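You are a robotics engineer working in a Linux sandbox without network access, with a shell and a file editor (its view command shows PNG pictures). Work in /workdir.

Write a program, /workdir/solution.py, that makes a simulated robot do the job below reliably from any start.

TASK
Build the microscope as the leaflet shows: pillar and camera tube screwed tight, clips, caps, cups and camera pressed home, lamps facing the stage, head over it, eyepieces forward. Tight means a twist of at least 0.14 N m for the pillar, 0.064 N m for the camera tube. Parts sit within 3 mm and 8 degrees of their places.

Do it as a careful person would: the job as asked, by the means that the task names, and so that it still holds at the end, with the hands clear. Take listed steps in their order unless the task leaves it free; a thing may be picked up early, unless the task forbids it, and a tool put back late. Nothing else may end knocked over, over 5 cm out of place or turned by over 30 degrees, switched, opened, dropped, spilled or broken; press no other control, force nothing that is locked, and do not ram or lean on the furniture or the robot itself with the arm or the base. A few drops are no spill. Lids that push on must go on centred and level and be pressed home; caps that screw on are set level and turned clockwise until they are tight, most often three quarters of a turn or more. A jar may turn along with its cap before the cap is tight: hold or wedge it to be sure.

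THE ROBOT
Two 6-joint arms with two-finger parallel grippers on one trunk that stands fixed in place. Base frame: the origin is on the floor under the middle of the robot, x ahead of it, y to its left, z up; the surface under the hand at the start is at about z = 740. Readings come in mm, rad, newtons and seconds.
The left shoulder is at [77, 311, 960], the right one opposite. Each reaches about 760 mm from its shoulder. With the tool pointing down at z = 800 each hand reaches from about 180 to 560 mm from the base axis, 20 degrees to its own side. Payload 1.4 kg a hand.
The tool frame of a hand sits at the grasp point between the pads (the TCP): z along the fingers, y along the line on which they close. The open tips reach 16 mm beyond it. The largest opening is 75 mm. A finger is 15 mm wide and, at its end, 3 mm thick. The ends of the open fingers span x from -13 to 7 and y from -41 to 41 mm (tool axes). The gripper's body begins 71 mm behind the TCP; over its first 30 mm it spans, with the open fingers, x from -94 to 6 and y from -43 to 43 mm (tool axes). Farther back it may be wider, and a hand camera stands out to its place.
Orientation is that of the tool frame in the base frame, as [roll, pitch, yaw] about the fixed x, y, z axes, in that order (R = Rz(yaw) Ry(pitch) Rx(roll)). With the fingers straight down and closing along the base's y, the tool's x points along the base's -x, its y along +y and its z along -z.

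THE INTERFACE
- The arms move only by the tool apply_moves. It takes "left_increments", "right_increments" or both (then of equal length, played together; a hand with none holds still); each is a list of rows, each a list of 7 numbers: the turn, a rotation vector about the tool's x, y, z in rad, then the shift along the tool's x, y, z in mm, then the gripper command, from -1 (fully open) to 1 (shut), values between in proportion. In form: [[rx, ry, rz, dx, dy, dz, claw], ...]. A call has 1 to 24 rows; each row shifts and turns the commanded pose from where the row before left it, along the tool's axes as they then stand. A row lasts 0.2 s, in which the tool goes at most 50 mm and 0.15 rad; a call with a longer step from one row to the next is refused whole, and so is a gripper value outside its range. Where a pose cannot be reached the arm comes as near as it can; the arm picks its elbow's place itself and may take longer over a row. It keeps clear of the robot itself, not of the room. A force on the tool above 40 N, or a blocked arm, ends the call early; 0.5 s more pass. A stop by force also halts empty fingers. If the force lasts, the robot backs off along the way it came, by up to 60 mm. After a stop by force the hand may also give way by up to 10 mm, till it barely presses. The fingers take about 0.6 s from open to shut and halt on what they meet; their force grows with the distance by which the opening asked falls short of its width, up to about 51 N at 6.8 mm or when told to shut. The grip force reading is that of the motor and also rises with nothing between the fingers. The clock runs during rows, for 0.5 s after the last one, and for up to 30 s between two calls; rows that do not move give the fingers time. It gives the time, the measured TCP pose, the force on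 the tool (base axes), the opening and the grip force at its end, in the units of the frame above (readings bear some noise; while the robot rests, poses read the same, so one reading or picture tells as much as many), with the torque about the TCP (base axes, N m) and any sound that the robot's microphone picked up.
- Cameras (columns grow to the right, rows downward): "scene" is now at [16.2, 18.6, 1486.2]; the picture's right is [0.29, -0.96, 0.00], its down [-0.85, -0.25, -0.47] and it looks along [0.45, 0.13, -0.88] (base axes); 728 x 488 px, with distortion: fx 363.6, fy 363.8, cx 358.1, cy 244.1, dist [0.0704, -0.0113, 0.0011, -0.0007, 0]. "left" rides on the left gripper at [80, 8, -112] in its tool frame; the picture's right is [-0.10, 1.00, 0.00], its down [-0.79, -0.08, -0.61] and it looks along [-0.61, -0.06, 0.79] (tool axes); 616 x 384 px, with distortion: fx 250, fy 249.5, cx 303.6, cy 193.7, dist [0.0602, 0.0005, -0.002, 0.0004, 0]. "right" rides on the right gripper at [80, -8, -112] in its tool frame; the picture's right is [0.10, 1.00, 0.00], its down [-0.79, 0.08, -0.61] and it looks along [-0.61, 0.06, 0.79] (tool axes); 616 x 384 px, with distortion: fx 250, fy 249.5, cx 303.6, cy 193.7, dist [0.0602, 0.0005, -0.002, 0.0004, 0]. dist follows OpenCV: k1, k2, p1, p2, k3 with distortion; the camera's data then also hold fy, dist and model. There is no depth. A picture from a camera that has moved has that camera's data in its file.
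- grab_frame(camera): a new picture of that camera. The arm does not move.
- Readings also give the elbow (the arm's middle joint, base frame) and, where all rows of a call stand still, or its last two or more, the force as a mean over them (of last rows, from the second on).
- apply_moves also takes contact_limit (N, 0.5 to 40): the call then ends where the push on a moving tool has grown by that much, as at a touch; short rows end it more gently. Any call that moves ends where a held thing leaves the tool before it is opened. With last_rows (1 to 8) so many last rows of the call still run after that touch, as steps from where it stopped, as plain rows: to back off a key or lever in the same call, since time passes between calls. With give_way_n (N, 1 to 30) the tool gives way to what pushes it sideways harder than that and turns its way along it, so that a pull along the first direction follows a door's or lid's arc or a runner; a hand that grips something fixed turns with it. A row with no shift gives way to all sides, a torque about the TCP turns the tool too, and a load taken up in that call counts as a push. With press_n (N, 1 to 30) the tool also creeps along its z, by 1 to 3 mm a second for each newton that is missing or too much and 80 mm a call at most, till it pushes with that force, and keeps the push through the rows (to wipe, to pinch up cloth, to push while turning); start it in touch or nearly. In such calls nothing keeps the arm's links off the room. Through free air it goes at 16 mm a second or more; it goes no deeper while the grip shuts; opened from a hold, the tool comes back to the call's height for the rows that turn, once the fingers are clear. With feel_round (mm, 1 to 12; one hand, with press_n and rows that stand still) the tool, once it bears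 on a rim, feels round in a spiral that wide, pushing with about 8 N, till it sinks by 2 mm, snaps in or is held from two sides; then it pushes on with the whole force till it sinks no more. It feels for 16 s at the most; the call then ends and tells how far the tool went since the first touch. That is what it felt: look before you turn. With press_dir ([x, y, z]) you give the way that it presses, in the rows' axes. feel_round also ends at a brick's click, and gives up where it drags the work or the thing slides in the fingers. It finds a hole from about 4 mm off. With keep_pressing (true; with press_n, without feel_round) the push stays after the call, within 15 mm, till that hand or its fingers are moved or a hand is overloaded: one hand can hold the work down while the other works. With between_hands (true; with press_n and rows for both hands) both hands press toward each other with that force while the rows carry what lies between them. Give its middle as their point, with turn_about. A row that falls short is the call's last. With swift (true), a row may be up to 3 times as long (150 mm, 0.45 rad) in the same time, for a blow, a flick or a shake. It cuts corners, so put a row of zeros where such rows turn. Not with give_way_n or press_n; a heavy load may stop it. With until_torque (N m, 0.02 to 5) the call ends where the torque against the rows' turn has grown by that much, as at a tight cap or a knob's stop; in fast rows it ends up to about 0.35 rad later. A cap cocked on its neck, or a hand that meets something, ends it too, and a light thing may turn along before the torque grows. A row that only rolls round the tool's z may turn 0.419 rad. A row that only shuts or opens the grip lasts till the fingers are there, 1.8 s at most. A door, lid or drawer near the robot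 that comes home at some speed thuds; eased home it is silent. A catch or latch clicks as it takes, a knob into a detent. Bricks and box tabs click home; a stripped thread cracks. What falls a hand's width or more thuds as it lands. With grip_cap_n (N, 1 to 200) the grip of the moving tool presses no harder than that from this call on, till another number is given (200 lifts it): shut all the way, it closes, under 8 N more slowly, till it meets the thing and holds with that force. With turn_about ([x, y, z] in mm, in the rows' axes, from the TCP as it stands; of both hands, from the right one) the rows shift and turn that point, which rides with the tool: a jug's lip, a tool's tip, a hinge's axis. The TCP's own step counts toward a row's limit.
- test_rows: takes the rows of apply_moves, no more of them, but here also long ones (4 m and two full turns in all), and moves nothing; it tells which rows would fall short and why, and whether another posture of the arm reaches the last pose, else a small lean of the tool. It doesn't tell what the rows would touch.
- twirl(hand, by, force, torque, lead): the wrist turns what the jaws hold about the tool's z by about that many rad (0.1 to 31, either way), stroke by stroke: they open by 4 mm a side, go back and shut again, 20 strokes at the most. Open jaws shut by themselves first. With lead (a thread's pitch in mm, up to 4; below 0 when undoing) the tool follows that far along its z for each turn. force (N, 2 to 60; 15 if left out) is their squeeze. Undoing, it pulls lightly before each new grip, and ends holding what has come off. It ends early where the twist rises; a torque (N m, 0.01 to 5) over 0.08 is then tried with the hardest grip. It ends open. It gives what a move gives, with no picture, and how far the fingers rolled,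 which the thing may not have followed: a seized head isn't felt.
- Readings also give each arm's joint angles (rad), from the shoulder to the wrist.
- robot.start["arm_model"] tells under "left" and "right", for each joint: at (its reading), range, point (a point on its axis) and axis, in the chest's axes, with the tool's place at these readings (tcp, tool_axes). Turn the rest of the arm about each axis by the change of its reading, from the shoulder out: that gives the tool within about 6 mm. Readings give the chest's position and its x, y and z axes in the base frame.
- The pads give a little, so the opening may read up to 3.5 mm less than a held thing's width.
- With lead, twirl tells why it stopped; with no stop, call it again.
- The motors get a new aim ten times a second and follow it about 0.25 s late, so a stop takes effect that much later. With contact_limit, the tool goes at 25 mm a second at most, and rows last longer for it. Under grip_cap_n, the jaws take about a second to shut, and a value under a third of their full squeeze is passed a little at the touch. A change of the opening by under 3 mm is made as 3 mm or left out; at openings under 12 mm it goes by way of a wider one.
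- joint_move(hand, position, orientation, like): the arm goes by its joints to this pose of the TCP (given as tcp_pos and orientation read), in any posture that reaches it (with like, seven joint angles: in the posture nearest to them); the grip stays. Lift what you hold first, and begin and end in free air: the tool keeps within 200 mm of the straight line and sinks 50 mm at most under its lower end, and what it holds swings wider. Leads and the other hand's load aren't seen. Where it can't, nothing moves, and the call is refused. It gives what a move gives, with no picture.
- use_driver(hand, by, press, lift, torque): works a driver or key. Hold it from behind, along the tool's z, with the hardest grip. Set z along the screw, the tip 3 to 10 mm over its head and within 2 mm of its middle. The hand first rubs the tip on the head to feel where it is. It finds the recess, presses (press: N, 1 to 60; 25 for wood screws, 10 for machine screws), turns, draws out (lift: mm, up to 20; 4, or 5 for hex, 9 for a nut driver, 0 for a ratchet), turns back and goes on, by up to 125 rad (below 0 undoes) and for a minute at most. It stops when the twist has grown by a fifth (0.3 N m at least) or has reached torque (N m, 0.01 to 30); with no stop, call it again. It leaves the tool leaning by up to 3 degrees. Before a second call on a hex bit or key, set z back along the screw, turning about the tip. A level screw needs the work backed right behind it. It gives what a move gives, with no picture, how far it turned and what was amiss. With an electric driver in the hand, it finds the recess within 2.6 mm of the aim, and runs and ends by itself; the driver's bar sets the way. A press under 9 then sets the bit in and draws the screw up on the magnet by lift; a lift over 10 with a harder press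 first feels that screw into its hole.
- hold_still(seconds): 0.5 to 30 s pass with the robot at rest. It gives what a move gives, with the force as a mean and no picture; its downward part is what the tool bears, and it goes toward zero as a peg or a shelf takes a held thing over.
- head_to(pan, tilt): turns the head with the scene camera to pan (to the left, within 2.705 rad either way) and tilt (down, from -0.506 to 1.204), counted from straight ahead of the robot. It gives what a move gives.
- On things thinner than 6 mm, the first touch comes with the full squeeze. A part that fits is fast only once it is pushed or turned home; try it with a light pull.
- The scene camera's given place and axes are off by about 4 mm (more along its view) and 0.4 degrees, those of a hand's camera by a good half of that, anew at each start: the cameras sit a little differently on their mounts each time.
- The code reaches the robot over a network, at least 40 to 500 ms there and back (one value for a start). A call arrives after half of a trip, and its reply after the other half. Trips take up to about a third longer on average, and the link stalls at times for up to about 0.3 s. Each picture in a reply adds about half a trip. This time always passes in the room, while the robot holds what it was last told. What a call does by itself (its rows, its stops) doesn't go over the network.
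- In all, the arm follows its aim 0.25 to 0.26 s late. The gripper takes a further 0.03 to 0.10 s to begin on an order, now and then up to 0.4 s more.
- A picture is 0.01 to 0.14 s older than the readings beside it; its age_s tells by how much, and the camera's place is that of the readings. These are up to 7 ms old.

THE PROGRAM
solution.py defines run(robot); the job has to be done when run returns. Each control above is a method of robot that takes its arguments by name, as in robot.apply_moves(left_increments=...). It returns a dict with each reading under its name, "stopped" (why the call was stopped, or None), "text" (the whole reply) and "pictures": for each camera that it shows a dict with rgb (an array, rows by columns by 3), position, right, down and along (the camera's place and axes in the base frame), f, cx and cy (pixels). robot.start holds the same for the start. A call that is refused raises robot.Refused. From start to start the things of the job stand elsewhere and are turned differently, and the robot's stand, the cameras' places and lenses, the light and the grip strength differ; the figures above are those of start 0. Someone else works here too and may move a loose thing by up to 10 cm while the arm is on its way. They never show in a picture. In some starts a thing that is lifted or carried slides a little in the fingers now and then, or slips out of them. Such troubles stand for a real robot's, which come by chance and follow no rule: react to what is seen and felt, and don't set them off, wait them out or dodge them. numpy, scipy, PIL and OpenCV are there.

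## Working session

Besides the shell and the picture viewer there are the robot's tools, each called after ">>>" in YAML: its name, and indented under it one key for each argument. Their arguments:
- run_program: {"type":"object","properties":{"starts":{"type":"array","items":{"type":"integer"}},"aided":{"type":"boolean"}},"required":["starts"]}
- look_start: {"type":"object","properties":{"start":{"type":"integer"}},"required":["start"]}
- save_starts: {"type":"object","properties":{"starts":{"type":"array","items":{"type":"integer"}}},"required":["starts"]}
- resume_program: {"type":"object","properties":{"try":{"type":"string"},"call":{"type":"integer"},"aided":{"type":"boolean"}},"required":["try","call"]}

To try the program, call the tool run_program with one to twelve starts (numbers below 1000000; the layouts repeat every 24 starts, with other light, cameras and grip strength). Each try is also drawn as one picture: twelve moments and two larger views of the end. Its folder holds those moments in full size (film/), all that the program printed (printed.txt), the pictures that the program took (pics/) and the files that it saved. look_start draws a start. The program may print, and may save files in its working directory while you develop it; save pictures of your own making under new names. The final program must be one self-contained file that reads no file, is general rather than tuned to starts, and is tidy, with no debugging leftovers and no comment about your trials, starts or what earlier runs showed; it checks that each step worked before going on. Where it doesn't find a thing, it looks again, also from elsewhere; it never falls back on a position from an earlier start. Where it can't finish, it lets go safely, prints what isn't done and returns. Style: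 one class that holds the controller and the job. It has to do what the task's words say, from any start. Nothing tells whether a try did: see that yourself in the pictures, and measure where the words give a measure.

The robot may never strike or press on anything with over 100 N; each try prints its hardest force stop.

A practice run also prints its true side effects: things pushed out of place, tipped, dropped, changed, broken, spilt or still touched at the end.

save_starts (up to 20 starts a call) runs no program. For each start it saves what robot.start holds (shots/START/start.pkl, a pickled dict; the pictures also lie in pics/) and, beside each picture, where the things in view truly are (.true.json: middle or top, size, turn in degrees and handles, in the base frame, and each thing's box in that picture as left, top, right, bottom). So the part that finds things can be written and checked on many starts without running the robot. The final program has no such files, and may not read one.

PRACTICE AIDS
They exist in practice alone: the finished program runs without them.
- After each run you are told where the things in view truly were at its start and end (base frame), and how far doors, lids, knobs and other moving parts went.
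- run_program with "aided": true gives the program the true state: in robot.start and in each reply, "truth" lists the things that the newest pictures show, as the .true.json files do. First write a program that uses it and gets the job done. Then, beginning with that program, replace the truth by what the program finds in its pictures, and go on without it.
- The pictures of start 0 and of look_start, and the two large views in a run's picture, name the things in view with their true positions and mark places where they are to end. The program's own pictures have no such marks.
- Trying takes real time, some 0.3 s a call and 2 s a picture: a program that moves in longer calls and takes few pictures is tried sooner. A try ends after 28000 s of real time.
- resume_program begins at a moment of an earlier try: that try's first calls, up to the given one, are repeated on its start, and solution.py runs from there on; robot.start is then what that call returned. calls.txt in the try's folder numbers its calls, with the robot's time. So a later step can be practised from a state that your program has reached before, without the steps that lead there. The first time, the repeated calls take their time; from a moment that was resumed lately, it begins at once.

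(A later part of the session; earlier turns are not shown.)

```bash
cd /workdir && cat src/a_geometry.py src/b_shapes.py src/c_parts.py
```

```text
import math

import cv2
import numpy as np
from scipy.spatial import ConvexHull
from scipy.spatial.transform import Rotation

X, Y, Z = np.eye(3)
DEG = math.pi / 180


# ---------------------------------------------------------------- rigid motions (mm, rad)

def unit(v):
    v = np.asarray(v, float)
    return v / np.maximum(np.linalg.norm(v, axis=-1, keepdims=True), 1e-12)


def cross(a, b):
    a, b = np.asarray(a), np.asarray(b)
    return a[..., [1, 2, 0]] * b[..., [2, 0, 1]] - a[..., [2, 0, 1]] * b[..., [1, 2, 0]]


def rot(vector):
    return cv2.Rodrigues(np.array(vector, float))[0]


def rotvec(matrix):
    r = matrix[:3, :3]
    v = np.array([r[2, 1] - r[1, 2], r[0, 2] - r[2, 0], r[1, 0] - r[0, 1]]) / 2
    sine, cosine = math.sqrt(v @ v), (r[0, 0] + r[1, 1] + r[2, 2] - 1) / 2
    if cosine < -0.99:
        return Rotation.from_matrix(r).as_rotvec()
    return v * (math.atan2(sine, cosine) / sine) if sine > 1e-12 else v


def frame(place=(0, 0, 0), axes=None):
    pose = np.eye(4)
    pose[:3, 3] = place
    if axes is not None:
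        pose[:3, :3] = axes
    return pose


def inverse(pose):
    return frame(-pose[:3, :3].T @ pose[:3, 3], pose[:3, :3].T)


def apply(pose, points):
    return np.asarray(points, float) @ pose[:3, :3].T + pose[:3, 3]


def shifted(pose, by):
    return frame(pose[:3, 3] + by, pose[:3, :3])


def turned(pose, vector, about):
    r = rot(vector)
    return frame(about + r @ (pose[:3, 3] - about), r @ pose[:3, :3])


def nudged(pose, step):
    """The pose shifted by step[:3] and turned in place by step[3:], both in the outer frame's axes."""
    return frame(pose[:3, 3] + step[:3], rot(step[3:]) @ pose[:3, :3])


def difference(pose, other):
    """The step that nudges other onto pose."""
    return np.concatenate([pose[:3, 3] - other[:3, 3], rotvec(pose[:3, :3] @ other[:3, :3].T)])


def lever(arm):
    """Maps a step at one point to the same motion at a point that lies by arm from it."""
    m = np.eye(6)
    m[:3, 3:] = [[0, arm[2], -arm[1]], [-arm[2], 0, arm[0]], [arm[1], -arm[0], 0]]
    return m


def swing(a, b):
    """The shortest turn from direction a to direction b, as a rotation vector."""
    axis = cross(unit(a), unit(b))
    return unit(axis) * math.atan2(np.linalg.norm(axis), unit(a) @ unit(b))


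def angle(a, b):
    return math.acos(min(1.0, max(-1.0, unit(a) @ unit(b))))


def square(axes):
    u, _, v = np.linalg.svd(axes)
    return u @ v


def wrap(a):
    return (a + math.pi) % (2 * math.pi) - math.pi


# ---------------------------------------------------------------- shapes made of turned and flat-sided pieces

MAT, WHITE, BLACK, METAL, BLUE, TRAY, CREAM, HAND, NOTHING = range(9)
COLOURS = np.array([[100, 148, 122], [210, 212, 206], [48, 49, 50], [160, 165, 162], [45, 92, 175],
                    [88, 90, 100], [215, 220, 180], [52, 55, 54], [130, 140, 135]], float)


def lathe(profile, at=(0, 0, 0), axis=Z):
    """A turned piece: (radius, height, material up to the next point) round its section."""
    return "lathe", np.array(profile, float), np.array(at, float), unit(axis)


def rod(start, end, radius, material):
    length = np.linalg.norm(np.subtract(end, start))
    section = [(0, 0), (radius, 0), (radius, length), (0, length)]
    return lathe([(r, z, material) for r, z in section], start, np.subtract(end, start))


def solid(corners, material, rounding=0.0):
    return "solid", np.array(corners, float), material, rounding


def block(low, high, material, rounding=0.0, pose=None):
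    corners = [(x, y, z) for x in (low[0] + rounding, high[0] - rounding) for y in (low[1] + rounding, high[1] - rounding)
               for z in (low[2] + rounding, high[2] - rounding)]
    return solid(corners if pose is None else apply(pose, corners), material, rounding)


class Shape:
    """Gives a thing's outlines as seen from any point, what rays meet on it and how far points are from it."""

    def __init__(self, *pieces, bores=(), spacing=2.5):
        self.bores = bores
        self.lathes = [piece[1:] for piece in pieces if piece[0] == "lathe"]
        self.templates = {}
        cones, self.solids, rims, flanks, ridges, cloud = [], [], [], [], [], []
        for piece in pieces:
            if piece[0] == "lathe":
                self._add_lathe(*piece[1:], spacing, cones, rims, flanks, cloud)
            else:
                self._add_solid(*piece[1:], spacing, ridges, cloud)
        self.cones = np.array(cones).reshape(-1, 11)
        self.rims = np.concatenate(rims) if rims else np.zeros((0, 6))
        self.flanks = np.concatenate(flanks) if flanks else np.zeros((0, 8))
        self.ridges = np.concatenate(ridges) if ridges else np.zeros((0, 13))
        self.cloud = np.concatenate(cloud)
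        self.low, self.high = self.cloud.min(0), self.cloud.max(0)
        self.middle = (self.low + self.high) / 2
        self.radius = np.linalg.norm(self.cloud - self.middle, axis=1).max() + 1

    @staticmethod
    def _add_lathe(profile, at, axis, spacing, cones, rims, flanks, cloud):
        u = unit(cross(axis, X if abs(axis[0]) < 0.9 else Y))
        v = cross(axis, u)

        def ring(radius, height, step):
            a = np.linspace(0, 2 * math.pi, int(np.clip(2 * math.pi * radius / step, 12, 72)), endpoint=False)[:, None]
            return at + height * axis + radius * (np.cos(a) * u + np.sin(a) * v), np.cos(a) * v - np.sin(a) * u

        for radius, height, _ in profile:
            if radius > 0:
                rims.append(np.hstack(ring(radius, height, spacing)))
        for (r0, z0, material), (r1, z1, _) in zip(profile, profile[1:]):
            cones.append([*at, *axis, r0, z0, r1, z1, material])
            for f in np.linspace(0, 1, int(math.hypot(r1 - r0, z1 - z0) / 6) + 2):
                cloud.append(ring(r0 + f * (r1 - r0), z0 + f * (z1 - z0), 6)[0])
            if abs(z1 - z0) > 1.4:
                count = max(1, int(abs(z1 - z0) / spacing))
                f = (np.arange(count)[:, None] + 0.5) / count
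                flanks.append(np.hstack([at + (z0 + f * (z1 - z0)) * axis, np.tile(axis, (count, 1)),
                                         r0 + f * (r1 - r0), np.full((count, 1), (r1 - r0) / (z1 - z0))]))

    def _add_solid(self, corners, material, rounding, spacing, ridges, cloud):
        hull = ConvexHull(corners)
        planes = np.unique(hull.equations.round(5), axis=0)
        planes[:, 3] -= 0.7 * rounding
        self.solids.append((planes, material))
        found = []
        for i, near in enumerate(hull.neighbors):
            for j in near[near > i]:
                n0, n1 = hull.equations[i, :3], hull.equations[j, :3]
                if n0 @ n1 < 0.9999:
                    found.append((tuple(np.intersect1d(hull.simplices[i], hull.simplices[j])), n0, n1))
        for ends, n0, n1 in sorted(found, key=lambda edge: edge[0]):
            a, b = corners[list(ends)]
            count = int(np.clip(np.linalg.norm(b - a) / spacing, 1, 48))
            points = a + (np.arange(count)[:, None] + 0.5) / count * (b - a)
            ridges.append(np.hstack([points, np.tile([*unit(b - a), *n0, *n1, rounding], (count, 1))]))
            cloud.append(np.vstack([a, points[::2], b]) + rounding * unit(n0 + n1))

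    def outline(self, eye):
        """Points on the edges that an eye may see, their directions, and which of them exist for this eye."""
        middle, axis, radius, slope = self.flanks[:, :3], self.flanks[:, 3:6], self.flanks[:, 6:7], self.flanks[:, 7:8]
        up = ((eye - middle) * axis).sum(1, keepdims=True)
        out = eye - middle - up * axis
        cosine = (radius + slope * up) / np.maximum(np.linalg.norm(out, axis=1, keepdims=True), 1e-6)
        sine = np.sqrt(np.maximum(1 - cosine ** 2, 0))
        sides = [cosine * unit(out) + way * sine * cross(axis, unit(out)) for way in (1, -1)]
        point, along, n0, n1 = (self.ridges[:, i:i + 3] for i in (0, 3, 6, 9))
        normal = unit(cross(along, point - eye))
        normal *= np.sign((normal * (n0 + n1)).sum(1, keepdims=True))
        grazed = (((eye - point) * n0).sum(1) > 0) != (((eye - point) * n1).sum(1) > 0)
        normal[~grazed] = unit(n0 + n1)[~grazed]
        points = [self.rims[:, :3], *(middle + radius * side for side in sides), point + self.ridges[:, 12:] * normal]
        directions = [self.rims[:, 3:], *(unit(axis + slope * side) for side in sides), along]
        exists = [np.ones(len(self.rims), bool), sine[:, 0] > 0, sine[:, 0] > 0, grazed | (self.ridges[:, 12] == 0)]
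        return np.concatenate(points), np.concatenate(directions), np.concatenate(exists)

    def cast(self, eye, rays):
        """How far each unit ray from the eye goes to this shape, and the material it meets."""
        depth, material = np.full(len(rays), np.inf), np.full(len(rays), NOTHING)
        gap = self.middle - eye
        ahead = rays @ gap
        near = np.flatnonzero((gap @ gap - ahead ** 2 < self.radius ** 2) & (ahead > -self.radius))
        if not len(near):
            return depth, material
        rays, hits, kinds = rays[near], [], []
        with np.errstate(all="ignore"):
            if len(self.cones):
                start, axis = eye - self.cones[:, :3], self.cones[:, 3:6]
                r0, z0, r1, z1, kind = self.cones[:, 6:].T
                height, climb = (start * axis).sum(1), rays @ axis.T
                a, b, c = 1 - climb ** 2, rays @ start.T - height * climb, (start ** 2).sum(1) - height ** 2
                flat = np.abs(z1 - z0) < 1e-2
                t = (z0[flat] - height[flat]) / climb[:, flat]
                off = (a[:, flat] * t + 2 * b[:, flat]) * t + c[flat]
                hits.append(np.where((t > 0) & ((off - r0[flat] ** 2) * (off - r1[flat] ** 2) <= 0), t, np.inf))
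                kinds.append(kind[flat])
                r0, z0, r1, z1, height, climb = r0[~flat], z0[~flat], r1[~flat], z1[~flat], height[~flat], climb[:, ~flat]
                slope = (r1 - r0) / (z1 - z0)
                wide, widen = r0 + slope * (height - z0), slope * climb
                a, b, c = a[:, ~flat] - widen ** 2, b[:, ~flat] - wide * widen, c[~flat] - wide ** 2
                root = np.sqrt(b * b - a * c)
                for t in ((-b - root) / a, (-b + root) / a):
                    z = height + t * climb
                    hits.append(np.where((t > 0) & ((z - z0) * (z - z1) <= 0), t, np.inf))
                    kinds.append(kind[~flat])
            for planes, kind in self.solids:
                closing = rays @ planes[:, :3].T
                t = -(planes[:, :3] @ eye + planes[:, 3]) / closing
                enter = np.where(closing < 0, t, -np.inf).max(1)
                met = (enter > 0) & (enter < np.where(closing >= 0, t, np.inf).min(1))
                for x, y, radius in self.bores:
                    met &= np.hypot(eye[0] + enter * rays[:, 0] - x, eye[1] + enter * rays[:, 1] - y) > radius
                hits.append(np.where(met, enter, np.inf)[:, None])
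                kinds.append([kind])
        hits = np.hstack(hits)
        first = hits.argmin(1)
        depth[near] = hits[np.arange(len(near)), first]
        material[near] = np.concatenate(kinds)[first]
        return depth, material

    def distance(self, points):
        """The distance of points from the surface, below zero inside."""
        least = np.full(len(points), np.inf)
        for profile, at, axis in self.lathes:
            z = ((points - at) @ axis)[:, None]
            r = np.sqrt(np.maximum(((points - at) ** 2).sum(1, keepdims=True) - z * z, 0)) - profile[:-1, 0]
            z = z - profile[:-1, 1]
            dr, dz = np.diff(profile[:, :2], axis=0).T
            f = np.clip((r * dr + z * dz) / (dr * dr + dz * dz + 1e-9), 0, 1)
            inside = (((z >= 0) != (z >= dz)) & ((z * dr - r * dz) * dz > 0)).sum(1) % 2
            least = np.minimum(least, np.sqrt(((r - f * dr) ** 2 + (z - f * dz) ** 2).min(1)) * (1 - 2 * inside))
        for planes, _ in self.solids:
            out = points @ planes[:, :3].T + planes[:, 3]
            out = np.linalg.norm(np.maximum(out, 0), axis=1) + np.minimum(out.max(1), 0)
            for x, y, radius in self.bores:
                out = np.maximum(out, radius - np.hypot(points[:, 0] - x, points[:, 1] - y))
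            least = np.minimum(least, out)
        return least


# ---------------------------------------------------------------- the kit

DECK = 22.0
TUBE_AXIS = np.array([0, -math.sin(30 * DEG), math.cos(30 * DEG)])


def ring(inner, outer, height, material, at=(0, 0, 0)):
    return lathe([(r, z, material) for r, z in ((inner, 0), (outer, 0), (outer, height), (inner, height), (inner, 0))], at)


def socket(x, y, mouth, bore):
    section = [(0, 0), (mouth, 0), (mouth, DECK), (bore, DECK - 2), (bore, DECK - 10), (0, DECK - 10)]
    return lathe([(r, z, BLACK) for r, z in section], (x, y, 0))


def post(x, y, radius, bore, height):
    return lathe([(0, 0, TRAY), (radius, 0, TRAY), (radius, height, TRAY), (bore, height, TRAY), (bore, 6, TRAY),
                  (0, 6, TRAY)], (x, y, 0))


SOCKETS = [(x, 10, 4.4, 2.2) for x in (-22, 22)] + [(x, 22, 6.4, 4.2) for x in (-64, 64)]
GOOSENECK = [(0, 0, 24.5), (0, -0.3, 45.6), (0, -6, 56.7), (0, -20.7, 61.1)]
SHAPES = {
    "base": Shape(
        block((-85, -110, 0), (85, 110, DECK), WHITE), *(socket(*s) for s in SOCKETS),
        lathe([(0, 0, WHITE), (30.3, 0, WHITE), (30.3, DECK, BLACK), (30.2, DECK - 4.2, BLACK), (20.1, DECK - 4.2, WHITE),
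               (20.1, DECK - 7.2, WHITE), (13.8, DECK - 7.2, CREAM), (0, DECK - 7.2, CREAM)], (0, -30, 0)),
        lathe([(0, DECK, WHITE), (18, DECK, WHITE), (18, 28, WHITE), (4.2, 28, METAL), (4.2, 41, METAL), (0, 41, METAL)],
              (0, 75, 0)),
        bores=[s[:3] for s in SOCKETS] + [(0, -30, 30.2)]),
    "filter": Shape(rod((0, 0, 0), (0, 0, 3), 20, BLUE)),
    "plate": Shape(rod((0, 0, 0), (0, 0, 5), 30, BLACK)),
    "clip": Shape(
        lathe([(r, z, METAL) for r, z in ((0, -8), (1.2, -8), (1.9, -6.5), (1.9, 0), (5.5, 0), (5.5, 13.5), (4.5, 14.5),
                                          (0, 14.5))]),
        block((-4.2, -38.8, 2.2), (4.2, -4.5, 3.2), METAL), spacing=1.5),
    "lamp": Shape(
        lathe([(0, -11, METAL), (3, -11, METAL), (4, -9.5, METAL), (4, 0, BLACK), (7.3, 0, BLACK), (7.3, 20.5, BLACK),
               (5.2, 24.5, BLACK), (0, 24.5, BLACK)]),
        *(rod(a, b, 2.4, METAL) for a, b in zip(GOOSENECK, GOOSENECK[1:])),
        lathe([(0, 0, BLACK), (4.8, 0, BLACK), (8.5, 6.4, BLACK), (8.5, 20.5, BLACK), (7.3, 20.5, CREAM), (0, 20.5, CREAM)],
              (0, -15.2, 59.7), (0, -math.cos(32 * DEG), -math.sin(32 * DEG))), spacing=2),
    "pillar": Shape(lathe([(r, z, METAL) for r, z in ((0, 13), (4.3, 13), (4.3, 0), (11, 0), (11, 148.8), (9, 150.8),
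                                                      (7.2, 150.8), (7.2, 158), (0, 158))])),
    "sleeve": Shape(ring(11.5, 16, 70, BLACK)),
    "arm": Shape(
        ring(11.8, 22.2, 46, WHITE), ring(27, 34.2, 17.5, WHITE, (0, -105.5, 0)),
        block((-17, -58.5, 0), (17, -14, 46), WHITE, 1), block((-15, -76.5, 0), (15, -56, 17.6), WHITE, 1),
        *(lathe([(0, 17, BLACK), (14.35, 17, BLACK), (14.35, 31, BLACK), (13.3, 32, BLACK), (0, 32, BLACK)],
                (0, -39.4, 26.7), way * X) for way in (1, -1))),
    "cap": Shape(lathe([(r, z, BLACK) for r, z in ((0, 8), (7.3, 8), (7.3, 0), (13, 0), (13, 12.2), (11.1, 16), (0, 16))]),
                 spacing=2),
    "head": Shape(
        lathe([(0, -33, BLACK), (20.5, -33, BLACK), (25, -23, BLACK), (25, 0, WHITE), (32, 0, WHITE), (32, 6, WHITE),
               (29.4, 11, BLACK), (29.4, 23, WHITE), (29.4, 27.4, WHITE), (0, 27.4, WHITE)]),
        block((-28, -26, 27.4), (28, 32, 61), WHITE, 3), block((-45, -56.5, 30), (45, -20.5, 56.5), WHITE, 3),
        lathe([(0, 61, METAL), (10, 61, METAL), (10, 67.5, METAL), (7.2, 67.5, BLACK), (0, 67.5, BLACK)], (0, 8, 0)),
        *(lathe([(r, z, BLACK) for r, z in ((0, -42), (15, -42), (15, 0), (12, 0), (12, -21), (0, -21))],
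                (x, -56.4, 82.7), TUBE_AXIS) for x in (-28, 28))),
    "tube": Shape(lathe([(0, 10, BLACK), (10, 10, METAL), (10, 0, METAL), (15, 0, METAL), (15, 13.4, BLACK),
                         (15, 27.1, METAL), (15, 32.1, METAL), (14, 33.1, METAL), (10.2, 33.1, BLACK), (10.2, 39.3, BLACK),
                         (0, 39.3, BLACK)]), spacing=2),
    "camera": Shape(
        block((-19, -19, 6), (19, 19, 36), BLUE, 2.3), ring(10.4, 15, 6, BLACK), rod((0, 0, 35), (0, 0, 36.1), 9, BLACK),
        spacing=2),
    "eyepiece": Shape(lathe([(0, -19.5, METAL), (11.3, -19.5, METAL), (11.3, 0, BLACK), (14.5, 0, BLACK), (14.5, 23.3, BLACK),
                             (12.5, 23.3, BLACK), (12.5, 26.4, BLACK), (11.2, 27.9, BLACK), (10.2, 27.9, WHITE),
                             (7.1, 27.9, BLACK), (0, 27.9, BLACK)]), spacing=2),
    "cup": Shape(lathe([(r, z, BLACK) for r, z in ((12.4, 0), (15.8, 0), (16.9, 13.5), (12.4, 13.5), (10, 6), (12.4, 5),
                                                   (12.4, 0))]), spacing=2),
    "wide tray": Shape(
        block((-120, -70, 0), (180, 70, 4.5), TRAY), rod((0, 0, 4.5), (0, 0, 14), 15, TRAY),
        rod((-80, 0, 4.5), (-80, 0, 14), 12, TRAY), post(71, 12, 7, 3, 19), post(116, 12, 7, 3, 19),
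        post(159, 52, 9.5, 4.6, 21), post(159, -27, 9.5, 4.6, 21), spacing=4),
    "small tray": Shape(block((-170, -68, 0), (40, 52, 4.5), TRAY), ring(26, 32, 42, TRAY, (-100, 0, 0)), spacing=4),
}
WEIGHTS = {"head": 0.35, "pillar": 0.15, "arm": 0.15}


def finger(way):
    tip, waist, root, foot = ([(x, way * y, z) for x in (7.5, back) for y in (inner, outer)]
                              for z, back, inner, outer in FINGER_SECTIONS)
    return Shape(solid(tip + waist, HAND), solid(waist + root + foot, HAND), spacing=2)


FINGER_SECTIONS = [(16.2, -3, 0, 3), (-9, -21, 0.1, 6.8), (-50, -55, 3.5, 24), (-71, -62, 4.5, 24)]
FINGERS = {way: finger(way) for way in (1, -1)}
GRIPPER = Shape(block((-94, -52, -101), (6, 52, -71), NOTHING), block((-2, -64, -72), (9, 64, -59), NOTHING),
                rod((-44, 0, -100), (-44, 0, -200), 38, NOTHING), block((-10, -14, -140), (98, 14, -127), NOTHING), spacing=50)
LINKS = [Shape(rod((0, 0, -45), (0, 0, length + 45), 52, NOTHING), spacing=50) for length in (264, 252, 74)]
TRUNK = Shape(block((-200, -405, 815), (157, 405, 897), NOTHING), rod((0, 0, 897), (0, 0, 1400), 35, NOTHING),
              *(rod((60, y, 897), (60, y, 1000), 55, NOTHING) for y in (300, -300)), spacing=50)
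```

```bash
cd /workdir && cat src/d_picture.py src/e_kinematics.py
```

```text
# ---------------------------------------------------------------- pictures and the edges in them

TABLE = 740.0


class Picture:
    """One picture with its lens, and the camera's pose as the robot reads it."""

    def __init__(self, data):
        self.rgb = np.asarray(data["rgb"])
        self.height, self.width = self.rgb.shape[:2]
        self.lens = np.array([[data["f"], 0, data["cx"]], [0, data["fy"], data["cy"]], [0, 0, 1.0]])
        self.distortion = np.array(data["dist"], float)
        self.read = frame(data["position"], square(np.column_stack([data["right"], data["down"], data["along"]])))
        self.smooth = cv2.GaussianBlur(self.rgb.astype(np.float32), (0, 0), 0.7)

    def project(self, points):
        """Pixels of points given in the camera's frame."""
        depth = np.maximum(points[..., 2], 1e-3)
        x, y = np.clip(points[..., 0] / depth, -2.2, 2.2), np.clip(points[..., 1] / depth, -2.2, 2.2)
        k1, k2, p1, p2, _ = self.distortion
        r2 = x * x + y * y
        scale = 1 + (k1 + k2 * np.minimum(r2, 3.5)) * np.minimum(r2, 3.5)
        return np.stack([self.lens[0, 0] * (x * scale + 2 * p1 * x * y + p2 * (r2 + 2 * x * x)) + self.lens[0, 2],
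                         self.lens[1, 1] * (y * scale + p1 * (r2 + 2 * y * y) + 2 * p2 * x * y) + self.lens[1, 2]], -1)

    def rays(self, pixels):
        """Unit rays through pixels, in the camera's frame."""
        flat = cv2.undistortPointsIter(np.asarray(pixels, float).reshape(-1, 1, 2), self.lens, self.distortion,
                                       None, None, (cv2.TERM_CRITERIA_COUNT, 12, 0)).reshape(-1, 2)
        return unit(np.column_stack([flat, np.ones(len(flat))]))

    def contains(self, pixels, margin=0):
        return ((pixels[..., 0] >= margin) & (pixels[..., 0] <= self.width - 1 - margin)
                & (pixels[..., 1] >= margin) & (pixels[..., 1] <= self.height - 1 - margin))

    def sample(self, pixels, image=None):
        pixels = np.asarray(pixels, np.float32)
        return cv2.remap(self.smooth if image is None else image, pixels[..., 0], pixels[..., 1], cv2.INTER_LINEAR,
                         borderMode=cv2.BORDER_REPLICATE)


def cast(scene, camera, rays):
    """Depth, material and owner (index into the scene, -1 for the table) along rays of a camera."""
    rays = rays @ camera[:3, :3].T
    depth = np.where(rays[:, 2] < -1e-3, (TABLE - 6 - camera[2, 3]) / np.minimum(rays[:, 2], -1e-3), 1e5)
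    material, owner = np.where(depth < 1500, MAT, NOTHING), np.full(len(rays), -1)
    for index, (shape, pose) in enumerate(scene):
        far, kind = shape.cast((camera[:3, 3] - pose[:3, 3]) @ pose[:3, :3], rays @ pose[:3, :3])
        nearer = far < depth
        depth[nearer], material[nearer], owner[nearer] = far[nearer], kind[nearer], index
    return depth, material, owner


class Edges:
    """The visible edges of one thing of a scene, and the picture's contrast across each of them."""

    STEP = 0.5

    def __init__(self, picture, camera, scene, index, most=360):
        shape, pose = scene[index]
        self.picture = picture
        seen = inverse(camera) @ pose
        points, directions, exists = shape.outline(inverse(seen)[:3, 3])
        inside = apply(seen, points)
        pixels = picture.project(inside)
        tangents = picture.project(inside + 0.2 * directions @ seen[:3, :3].T) - pixels
        sight = np.linalg.norm(tangents, axis=1) * inside[:, 2] / (0.2 * picture.lens[0, 0])
        ids = np.flatnonzero(exists & (inside[:, 2] > 20) & picture.contains(pixels, 3) & (sight > 0.25))
        ids = ids[np.linspace(0, len(ids) - 1, min(len(ids), 3 * most)).astype(int)]
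        self.count = 0
        if not len(ids):
            return
        far = np.linalg.norm(inside[ids], axis=1)
        ids = ids[cast(scene, camera, inside[ids] / far[:, None])[0] > far - 1.2]
        if not len(ids):
            return
        normals = unit(tangents[ids])[:, ::-1] * [1, -1]
        far = np.linalg.norm(inside[ids], axis=1)
        beside = np.concatenate([pixels[ids] + way * normals for way in (-1.6, -0.3, 0.3, 1.6)])
        depth, material, owner = (v.reshape(4, -1) for v in cast(scene, camera, picture.rays(beside)))
        sharp = (material[1] != material[2]) | (np.abs(depth[1] - depth[2]) > 6)
        sharp |= (material[0] != material[3]) & (ids >= len(points) - len(shape.ridges))
        thin = (material[0] == material[3]) & (material[1] != material[2])
        before, after = np.where(thin, material[1], material[0]), np.where(thin, material[2], material[3])
        contrast = COLOURS[after] - COLOURS[before]
        hidden = ((owner != index) & (owner >= 0) & ((depth < far - 2) | (material == NOTHING))).any(0)
        keep = sharp & ~hidden & (owner == index).any(0) & (np.linalg.norm(contrast, axis=1) > 45)
        keep = np.flatnonzero(keep)
        keep = keep[np.linspace(0, len(keep) - 1, min(len(keep), most)).astype(int)]
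        self.ids, self.count = ids[keep], len(keep)
        self.points, self.pixels, self.normals = points[self.ids], pixels[self.ids], normals[keep]
        self.shiny = ((before == METAL) | (after == METAL))[keep] & ((before != BLACK) & (after != BLACK))[keep]
        self.weight = np.where(self.shiny, 0.5, 1.0)
        self.contrast, self.before, self.after = contrast[keep], before[keep], after[keep]

    def measure(self, reach):
        """Samples the picture across each edge, so many pixels to both sides."""
        self.reach, contrast, before, after = reach, self.contrast, self.before, self.after
        self.offsets = np.arange(-self.reach, self.reach + 0.01, self.STEP)
        steps = np.arange(-self.reach - 1, self.reach + 1.01, self.STEP)
        line = self.pixels[:, None] + steps[None, :, None] * self.normals[:, None]
        sideways = self.normals[:, None, ::-1] * [0.8, -0.8]
        colours = (self.picture.sample(line + sideways) + self.picture.sample(line - sideways)) / 2
        change = colours[:, 4:] - colours[:, :-4]
        level = (colours[:, 4:] + colours[:, :-4]).mean(2) / 2
        response = np.einsum("nsc,nc->ns", change, unit(contrast))
        grey = change.sum(2) / math.sqrt(3)
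        green = (change @ [-0.75, 0.65, 0.1]) * ((after == MAT).astype(float) - (before == MAT))[:, None]
        on_mat = ((after == MAT) | (before == MAT))[:, None]
        shiny = np.where(on_mat, np.maximum(2.0 * green + 0.45 * np.abs(grey), 0), 0.8 * np.abs(grey))
        response = np.where(self.shiny[:, None], shiny, response) * self.picture.contains(line[:, 2:-2])
        clearness = np.maximum(response, 0) / (0.25 * level + 25)
        self.strength = np.clip((clearness - 0.1) / 0.45, 0, 1)
        left, middle, right = response[:, :-2], response[:, 1:-1], response[:, 2:]
        peak = (middle > left) & (middle >= right)
        self.peaks = self.offsets[1:-1] + self.STEP * np.clip((right - left) / np.maximum(
            2 * (2 * middle - left - right), 1e-9), -0.5, 0.5)
        self.belief = peak * self.strength[:, 1:-1] * (0.6 + 0.4 * np.minimum(clearness[:, 1:-1] / 2, 1))

    def score(self, moves):
        """How well the edges fit when each is moved along its normal; one row of moves per guess."""
        columns = np.rint((moves + self.reach) / self.STEP).astype(int)
        found = self.strength[np.arange(self.count), np.clip(columns, 0, len(self.offsets) - 1)]
        return (found * (np.abs(moves) <= self.reach)) @ self.weight / self.weight.sum()

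    def match(self, moves, spread):
        """For each edge, where the picture has it and how sure that is, given that it is expected at moves."""
        likely = self.belief * np.exp(-0.5 * ((self.peaks - moves[:, None]) / spread) ** 2)
        total = likely.sum(1)
        return (likely * self.peaks).sum(1) / np.maximum(total, 1e-9), self.weight * total / (total + 0.15)

    def motion(self, camera, pose):
        """Where the edges lie along their normals for these poses, and how that changes with a step of the thing."""
        world = apply(pose, self.points)
        inside = (world - camera[:3, 3]) @ camera[:3, :3]
        pixels = self.picture.project(inside)
        slopes = np.stack([((self.picture.project(inside + 0.05 * axis) - pixels) * self.normals).sum(1) / 0.05
                           for axis in (X, Y, Z)], 1) @ camera[:3, :3].T
        return ((pixels - self.pixels) * self.normals).sum(1), np.hstack([slopes, cross(world - pose[:3, 3], slopes)])


def search(edges, slopes, prior):
    """The step, drawn from a wide prior, under which the edges fit best."""
    random, root = np.random.default_rng(0), np.linalg.cholesky(prior)
    middle, scatter, best = np.zeros(6), np.eye(6), np.zeros((1, 6))
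    for _ in range(8):
        guesses = np.vstack([best, middle + random.standard_normal((700, 6)) @ scatter.T])
        merit = edges.score(guesses @ (slopes @ root).T) - 0.004 * (guesses ** 2).sum(1)
        best = guesses[np.argsort(-merit)[:24]]
        middle, scatter = best[:5].mean(0), np.linalg.cholesky(np.cov(best.T) + 2e-4 * np.eye(6))
    return root @ best[0]


def align(picture, camera, scene, index, prior):
    """Fits a thing's edges, given the covariance of its pose against the camera.

    Gives the step to where it is seen, the information in the picture about that step with its gradient,
    and the share of its edges that were found; None if too little of it is in view."""
    shape, start = scene[index]
    scene, step, stiff = list(scene), np.zeros(6), np.linalg.inv(prior)
    edges = Edges(picture, camera, scene, index)
    if edges.count < 14:
        return None
    slopes = edges.motion(camera, start)[1]
    doubt = math.sqrt(np.percentile(((slopes @ prior) * slopes).sum(1), 85))
    if doubt > 1.7:
        edges.measure(min(round(3 * doubt) + 2, 45))
        step = search(edges, slopes, prior)
    for spreads in ([(2.5, 1.8, 1.3)] if doubt > 4 else []) + [(1.6, 1.2, 0.9, 0.8)]:
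        if step.any():
            scene[index] = shape, nudged(start, step)
            edges = Edges(picture, camera, scene, index)
            if edges.count < 14:
                return None
        edges.measure(round(3 * spreads[0]))
        for width in spreads:
            moves, slopes = edges.motion(camera, nudged(start, step))
            found, weight = edges.match(moves, width)
            information = slopes.T @ (slopes * weight[:, None]) / width ** 2
            gradient = slopes.T @ (weight * (found - moves)) / width ** 2 + information @ step
            step = np.linalg.solve(stiff + information, gradient)
    return step, information, gradient, weight.sum() / edges.weight.sum()


# ---------------------------------------------------------------- the arms' build

SIDE = {"left": 1, "right": -1}
UPPER_ARM, FOREARM, WRIST, REACH = 264.0, np.array([-60.0, 0, 245.0]), 74.0, np.array([44.0, 0, 166.3])
JOINT_LOW = np.array([-2.5, -1.53, 0.035, -1.535, -1.535, -2.059])
JOINT_HIGH = np.array([2.5, 2.05, 3.05, 1.535, 1.535, 2.059])
MASSES = np.array([1.2, 0.9, 0.45, 0.4, 0.75])


def spin(axis, angles):
    """Rotation matrices about coordinate axis 0, 1 or 2, for any array of angles."""
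    angles = np.asarray(angles, float)
    m = np.zeros(angles.shape + (3, 3))
    i, j = (axis + 1) % 3, (axis + 2) % 3
    m[..., axis, axis] = 1
    m[..., i, i] = m[..., j, j] = np.cos(angles)
    m[..., j, i] = np.sin(angles)
    m[..., i, j] = -m[..., j, i]
    return m


def frames(places, axes):
    poses = np.zeros(np.broadcast_shapes(np.shape(places)[:-1], np.shape(axes)[:-2]) + (4, 4))
    poses[..., :3, :3], poses[..., :3, 3], poses[..., 3, 3] = axes, places, 1
    return poses


def spread(poses, points):
    """Points given in a frame, placed at each of an array of poses."""
    return points @ np.swapaxes(poses[..., :3, :3], -1, -2) + poses[..., None, :3, 3]


def shoulder(hand):
    return np.array([60.0, 300.0 * SIDE[hand], 960.0])


def skeleton(hand, joints):
    """The tool's pose, and a point on each joint's axis with that axis; for any array of postures."""
    a = np.asarray(joints, float)
    foot = spin(2, a[..., 0])
    upper, fore, wrist = (foot @ spin(1, a[..., 1:n].sum(-1)) for n in (2, 3, 4))
    tool = wrist @ spin(0, a[..., 4]) @ spin(2, a[..., 5])
    steps = [shoulder(hand) + 0 * foot[..., 0], 20 * foot[..., 0], UPPER_ARM * upper[..., 2], fore @ FOREARM,
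             WRIST * wrist[..., 2], 0 * foot[..., 0]]
    points = np.cumsum(np.stack(steps, -2), -2)
    axes = np.stack([foot[..., 2], foot[..., 1], foot[..., 1], foot[..., 1], wrist[..., 0], tool[..., 2]], -2)
    return frames(points[..., 5, :] + tool @ REACH, tool), points, axes


def forward(hand, joints):
    return skeleton(hand, joints)[0]


def backward(hand, poses):
    """The elbow-up posture for any array of tool poses; out of reach, the elbow's angle leaves its range."""
    axes = poses[..., :3, :3]
    w = poses[..., :3, 3] - axes @ REACH - shoulder(hand)
    yaw = np.arctan2(w[..., 1], w[..., 0])
    r = spin(2, -yaw) @ axes
    pitch = (np.arctan2(r[..., 0, 2], r[..., 2, 2]) + math.pi / 2) % (2 * math.pi) - math.pi / 2
    out, up = np.hypot(w[..., 0], w[..., 1]) - 20 - WRIST * np.sin(pitch), w[..., 2] - WRIST * np.cos(pitch)
    fore = np.linalg.norm(FOREARM)
    cosine = (out ** 2 + up ** 2 - UPPER_ARM ** 2 - fore ** 2) / (2 * UPPER_ARM * fore)
    bend = np.arccos(np.clip(cosine, -1, 1))
    lift = np.arctan2(out, up) - np.arctan2(fore * np.sin(bend), UPPER_ARM + fore * np.cos(bend))
    elbow = bend - math.atan2(FOREARM[0], FOREARM[2])
    return np.stack([yaw, lift, elbow - 3 * np.maximum(cosine - 1, 0), pitch - lift - elbow,
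                     -np.arcsin(np.clip(r[..., 1, 2], -1, 1)), np.arctan2(r[..., 1, 0], r[..., 1, 1])], -1)


def slack(joints):
    """How far a posture is from the nearest joint limit or from a stretched elbow."""
    room = np.minimum(joints - JOINT_LOW, JOINT_HIGH - joints)
    room[..., 2] = np.minimum(room[..., 2], (joints[..., 2] - 0.5) / 2)
    return room.min(-1)


def jacobian(hand, joints, point=None):
    """The step of the tool, taken at a point, for a turn of each joint."""
    tool, points, axes = skeleton(hand, joints)
    return np.vstack([cross(axes, (tool[:3, 3] if point is None else point) - points).T, axes.T])


def burden(hand, joints, load=0.0):
    """The torque in N m that the arm's own weight and a load in kg put on each joint."""
    tool, points, axes = skeleton(hand, joints)
    middles = np.vstack([(points[1:4] + points[2:5]) / 2, points[5], apply(tool, [-30, 0, -90]), tool[:3, 3]])
    weights = -9.81e-3 * np.append(MASSES, load)[:, None] * Z
    return np.array([axes[j] @ cross(middles - points[j], weights)[max(j - 1, 0):].sum(0) for j in range(6)])


def tool_pose(reply, hand):
    return frame(reply[hand + "_tcp_pos"], Rotation.from_euler("xyz", reply[hand + "_orientation"]).as_matrix())


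def gripper_balls():
    """Balls that fill a gripper: x, y, z in the tool's frame, radius, and the share of the opening that adds to y."""
    balls, sections = [], np.array(FINGER_SECTIONS[::-1]).T
    for z in (14.7, 11, 6.5, 1, -6, -15, -26, -40, -58):
        back, inner, outer = (np.interp(z, sections[0], values) for values in sections[1:])
        r = (outer - inner) / 2
        for x in np.linspace(back + r, 7.5 - r, int((7.5 - back - 2 * r) / (2 * r + 1.5)) + 2):
            balls += [(x, way * (inner + r), z, r, way / 2) for way in (1, -1)]
    balls += [(x, y, -86, 17, 0) for x in (-79, -56, -32, -9) for y in (-28, 0, 28)]
    balls += [(x, y, -75, 5, 0) for x in (-90, 2) for y in (-39, -13, 13, 39)]
    balls += [(x, way * 65, -70, 8, -way / 2) for x in (2, -86) for way in (1, -1)]
    balls += [(-44, 0, -125, 38, 0), (-44, 0, -166, 44, 0), (5, 0, -122, 16, 0), (32, 0, -124, 14, 0), (58, 0, -124, 14, 0),
              (84, 0, -124, 22, 0)]
    return np.array(balls)


BALLS = gripper_balls()
LINK_BALLS = [(1, 0.6, 42), (1, 1.0, 48), (2, 0.25, 46), (2, 0.5, 40), (2, 0.75, 38), (2, 1.0, 44), (3, 0.5, 42)]
RADII = np.concatenate([BALLS[:, 3], [r for _, _, r in LINK_BALLS], [42]])


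def balls(hand, joints, width):
    """The middles of the balls that fill the gripper and the arm, for any array of postures."""
    tool, points, axes = skeleton(hand, joints)
    inside = BALLS[:, :3] + np.asarray(width, float)[..., None, None] * BALLS[:, 4:] * Y
    links = [points[..., j, :] * (1 - f) + points[..., j + 1, :] * f for j, f, _ in LINK_BALLS]
    motor = points[..., 4, :] - 42 * axes[..., 4, :]
    return np.concatenate([spread(tool, inside), np.stack(links + [motor], -2)], -2)
```

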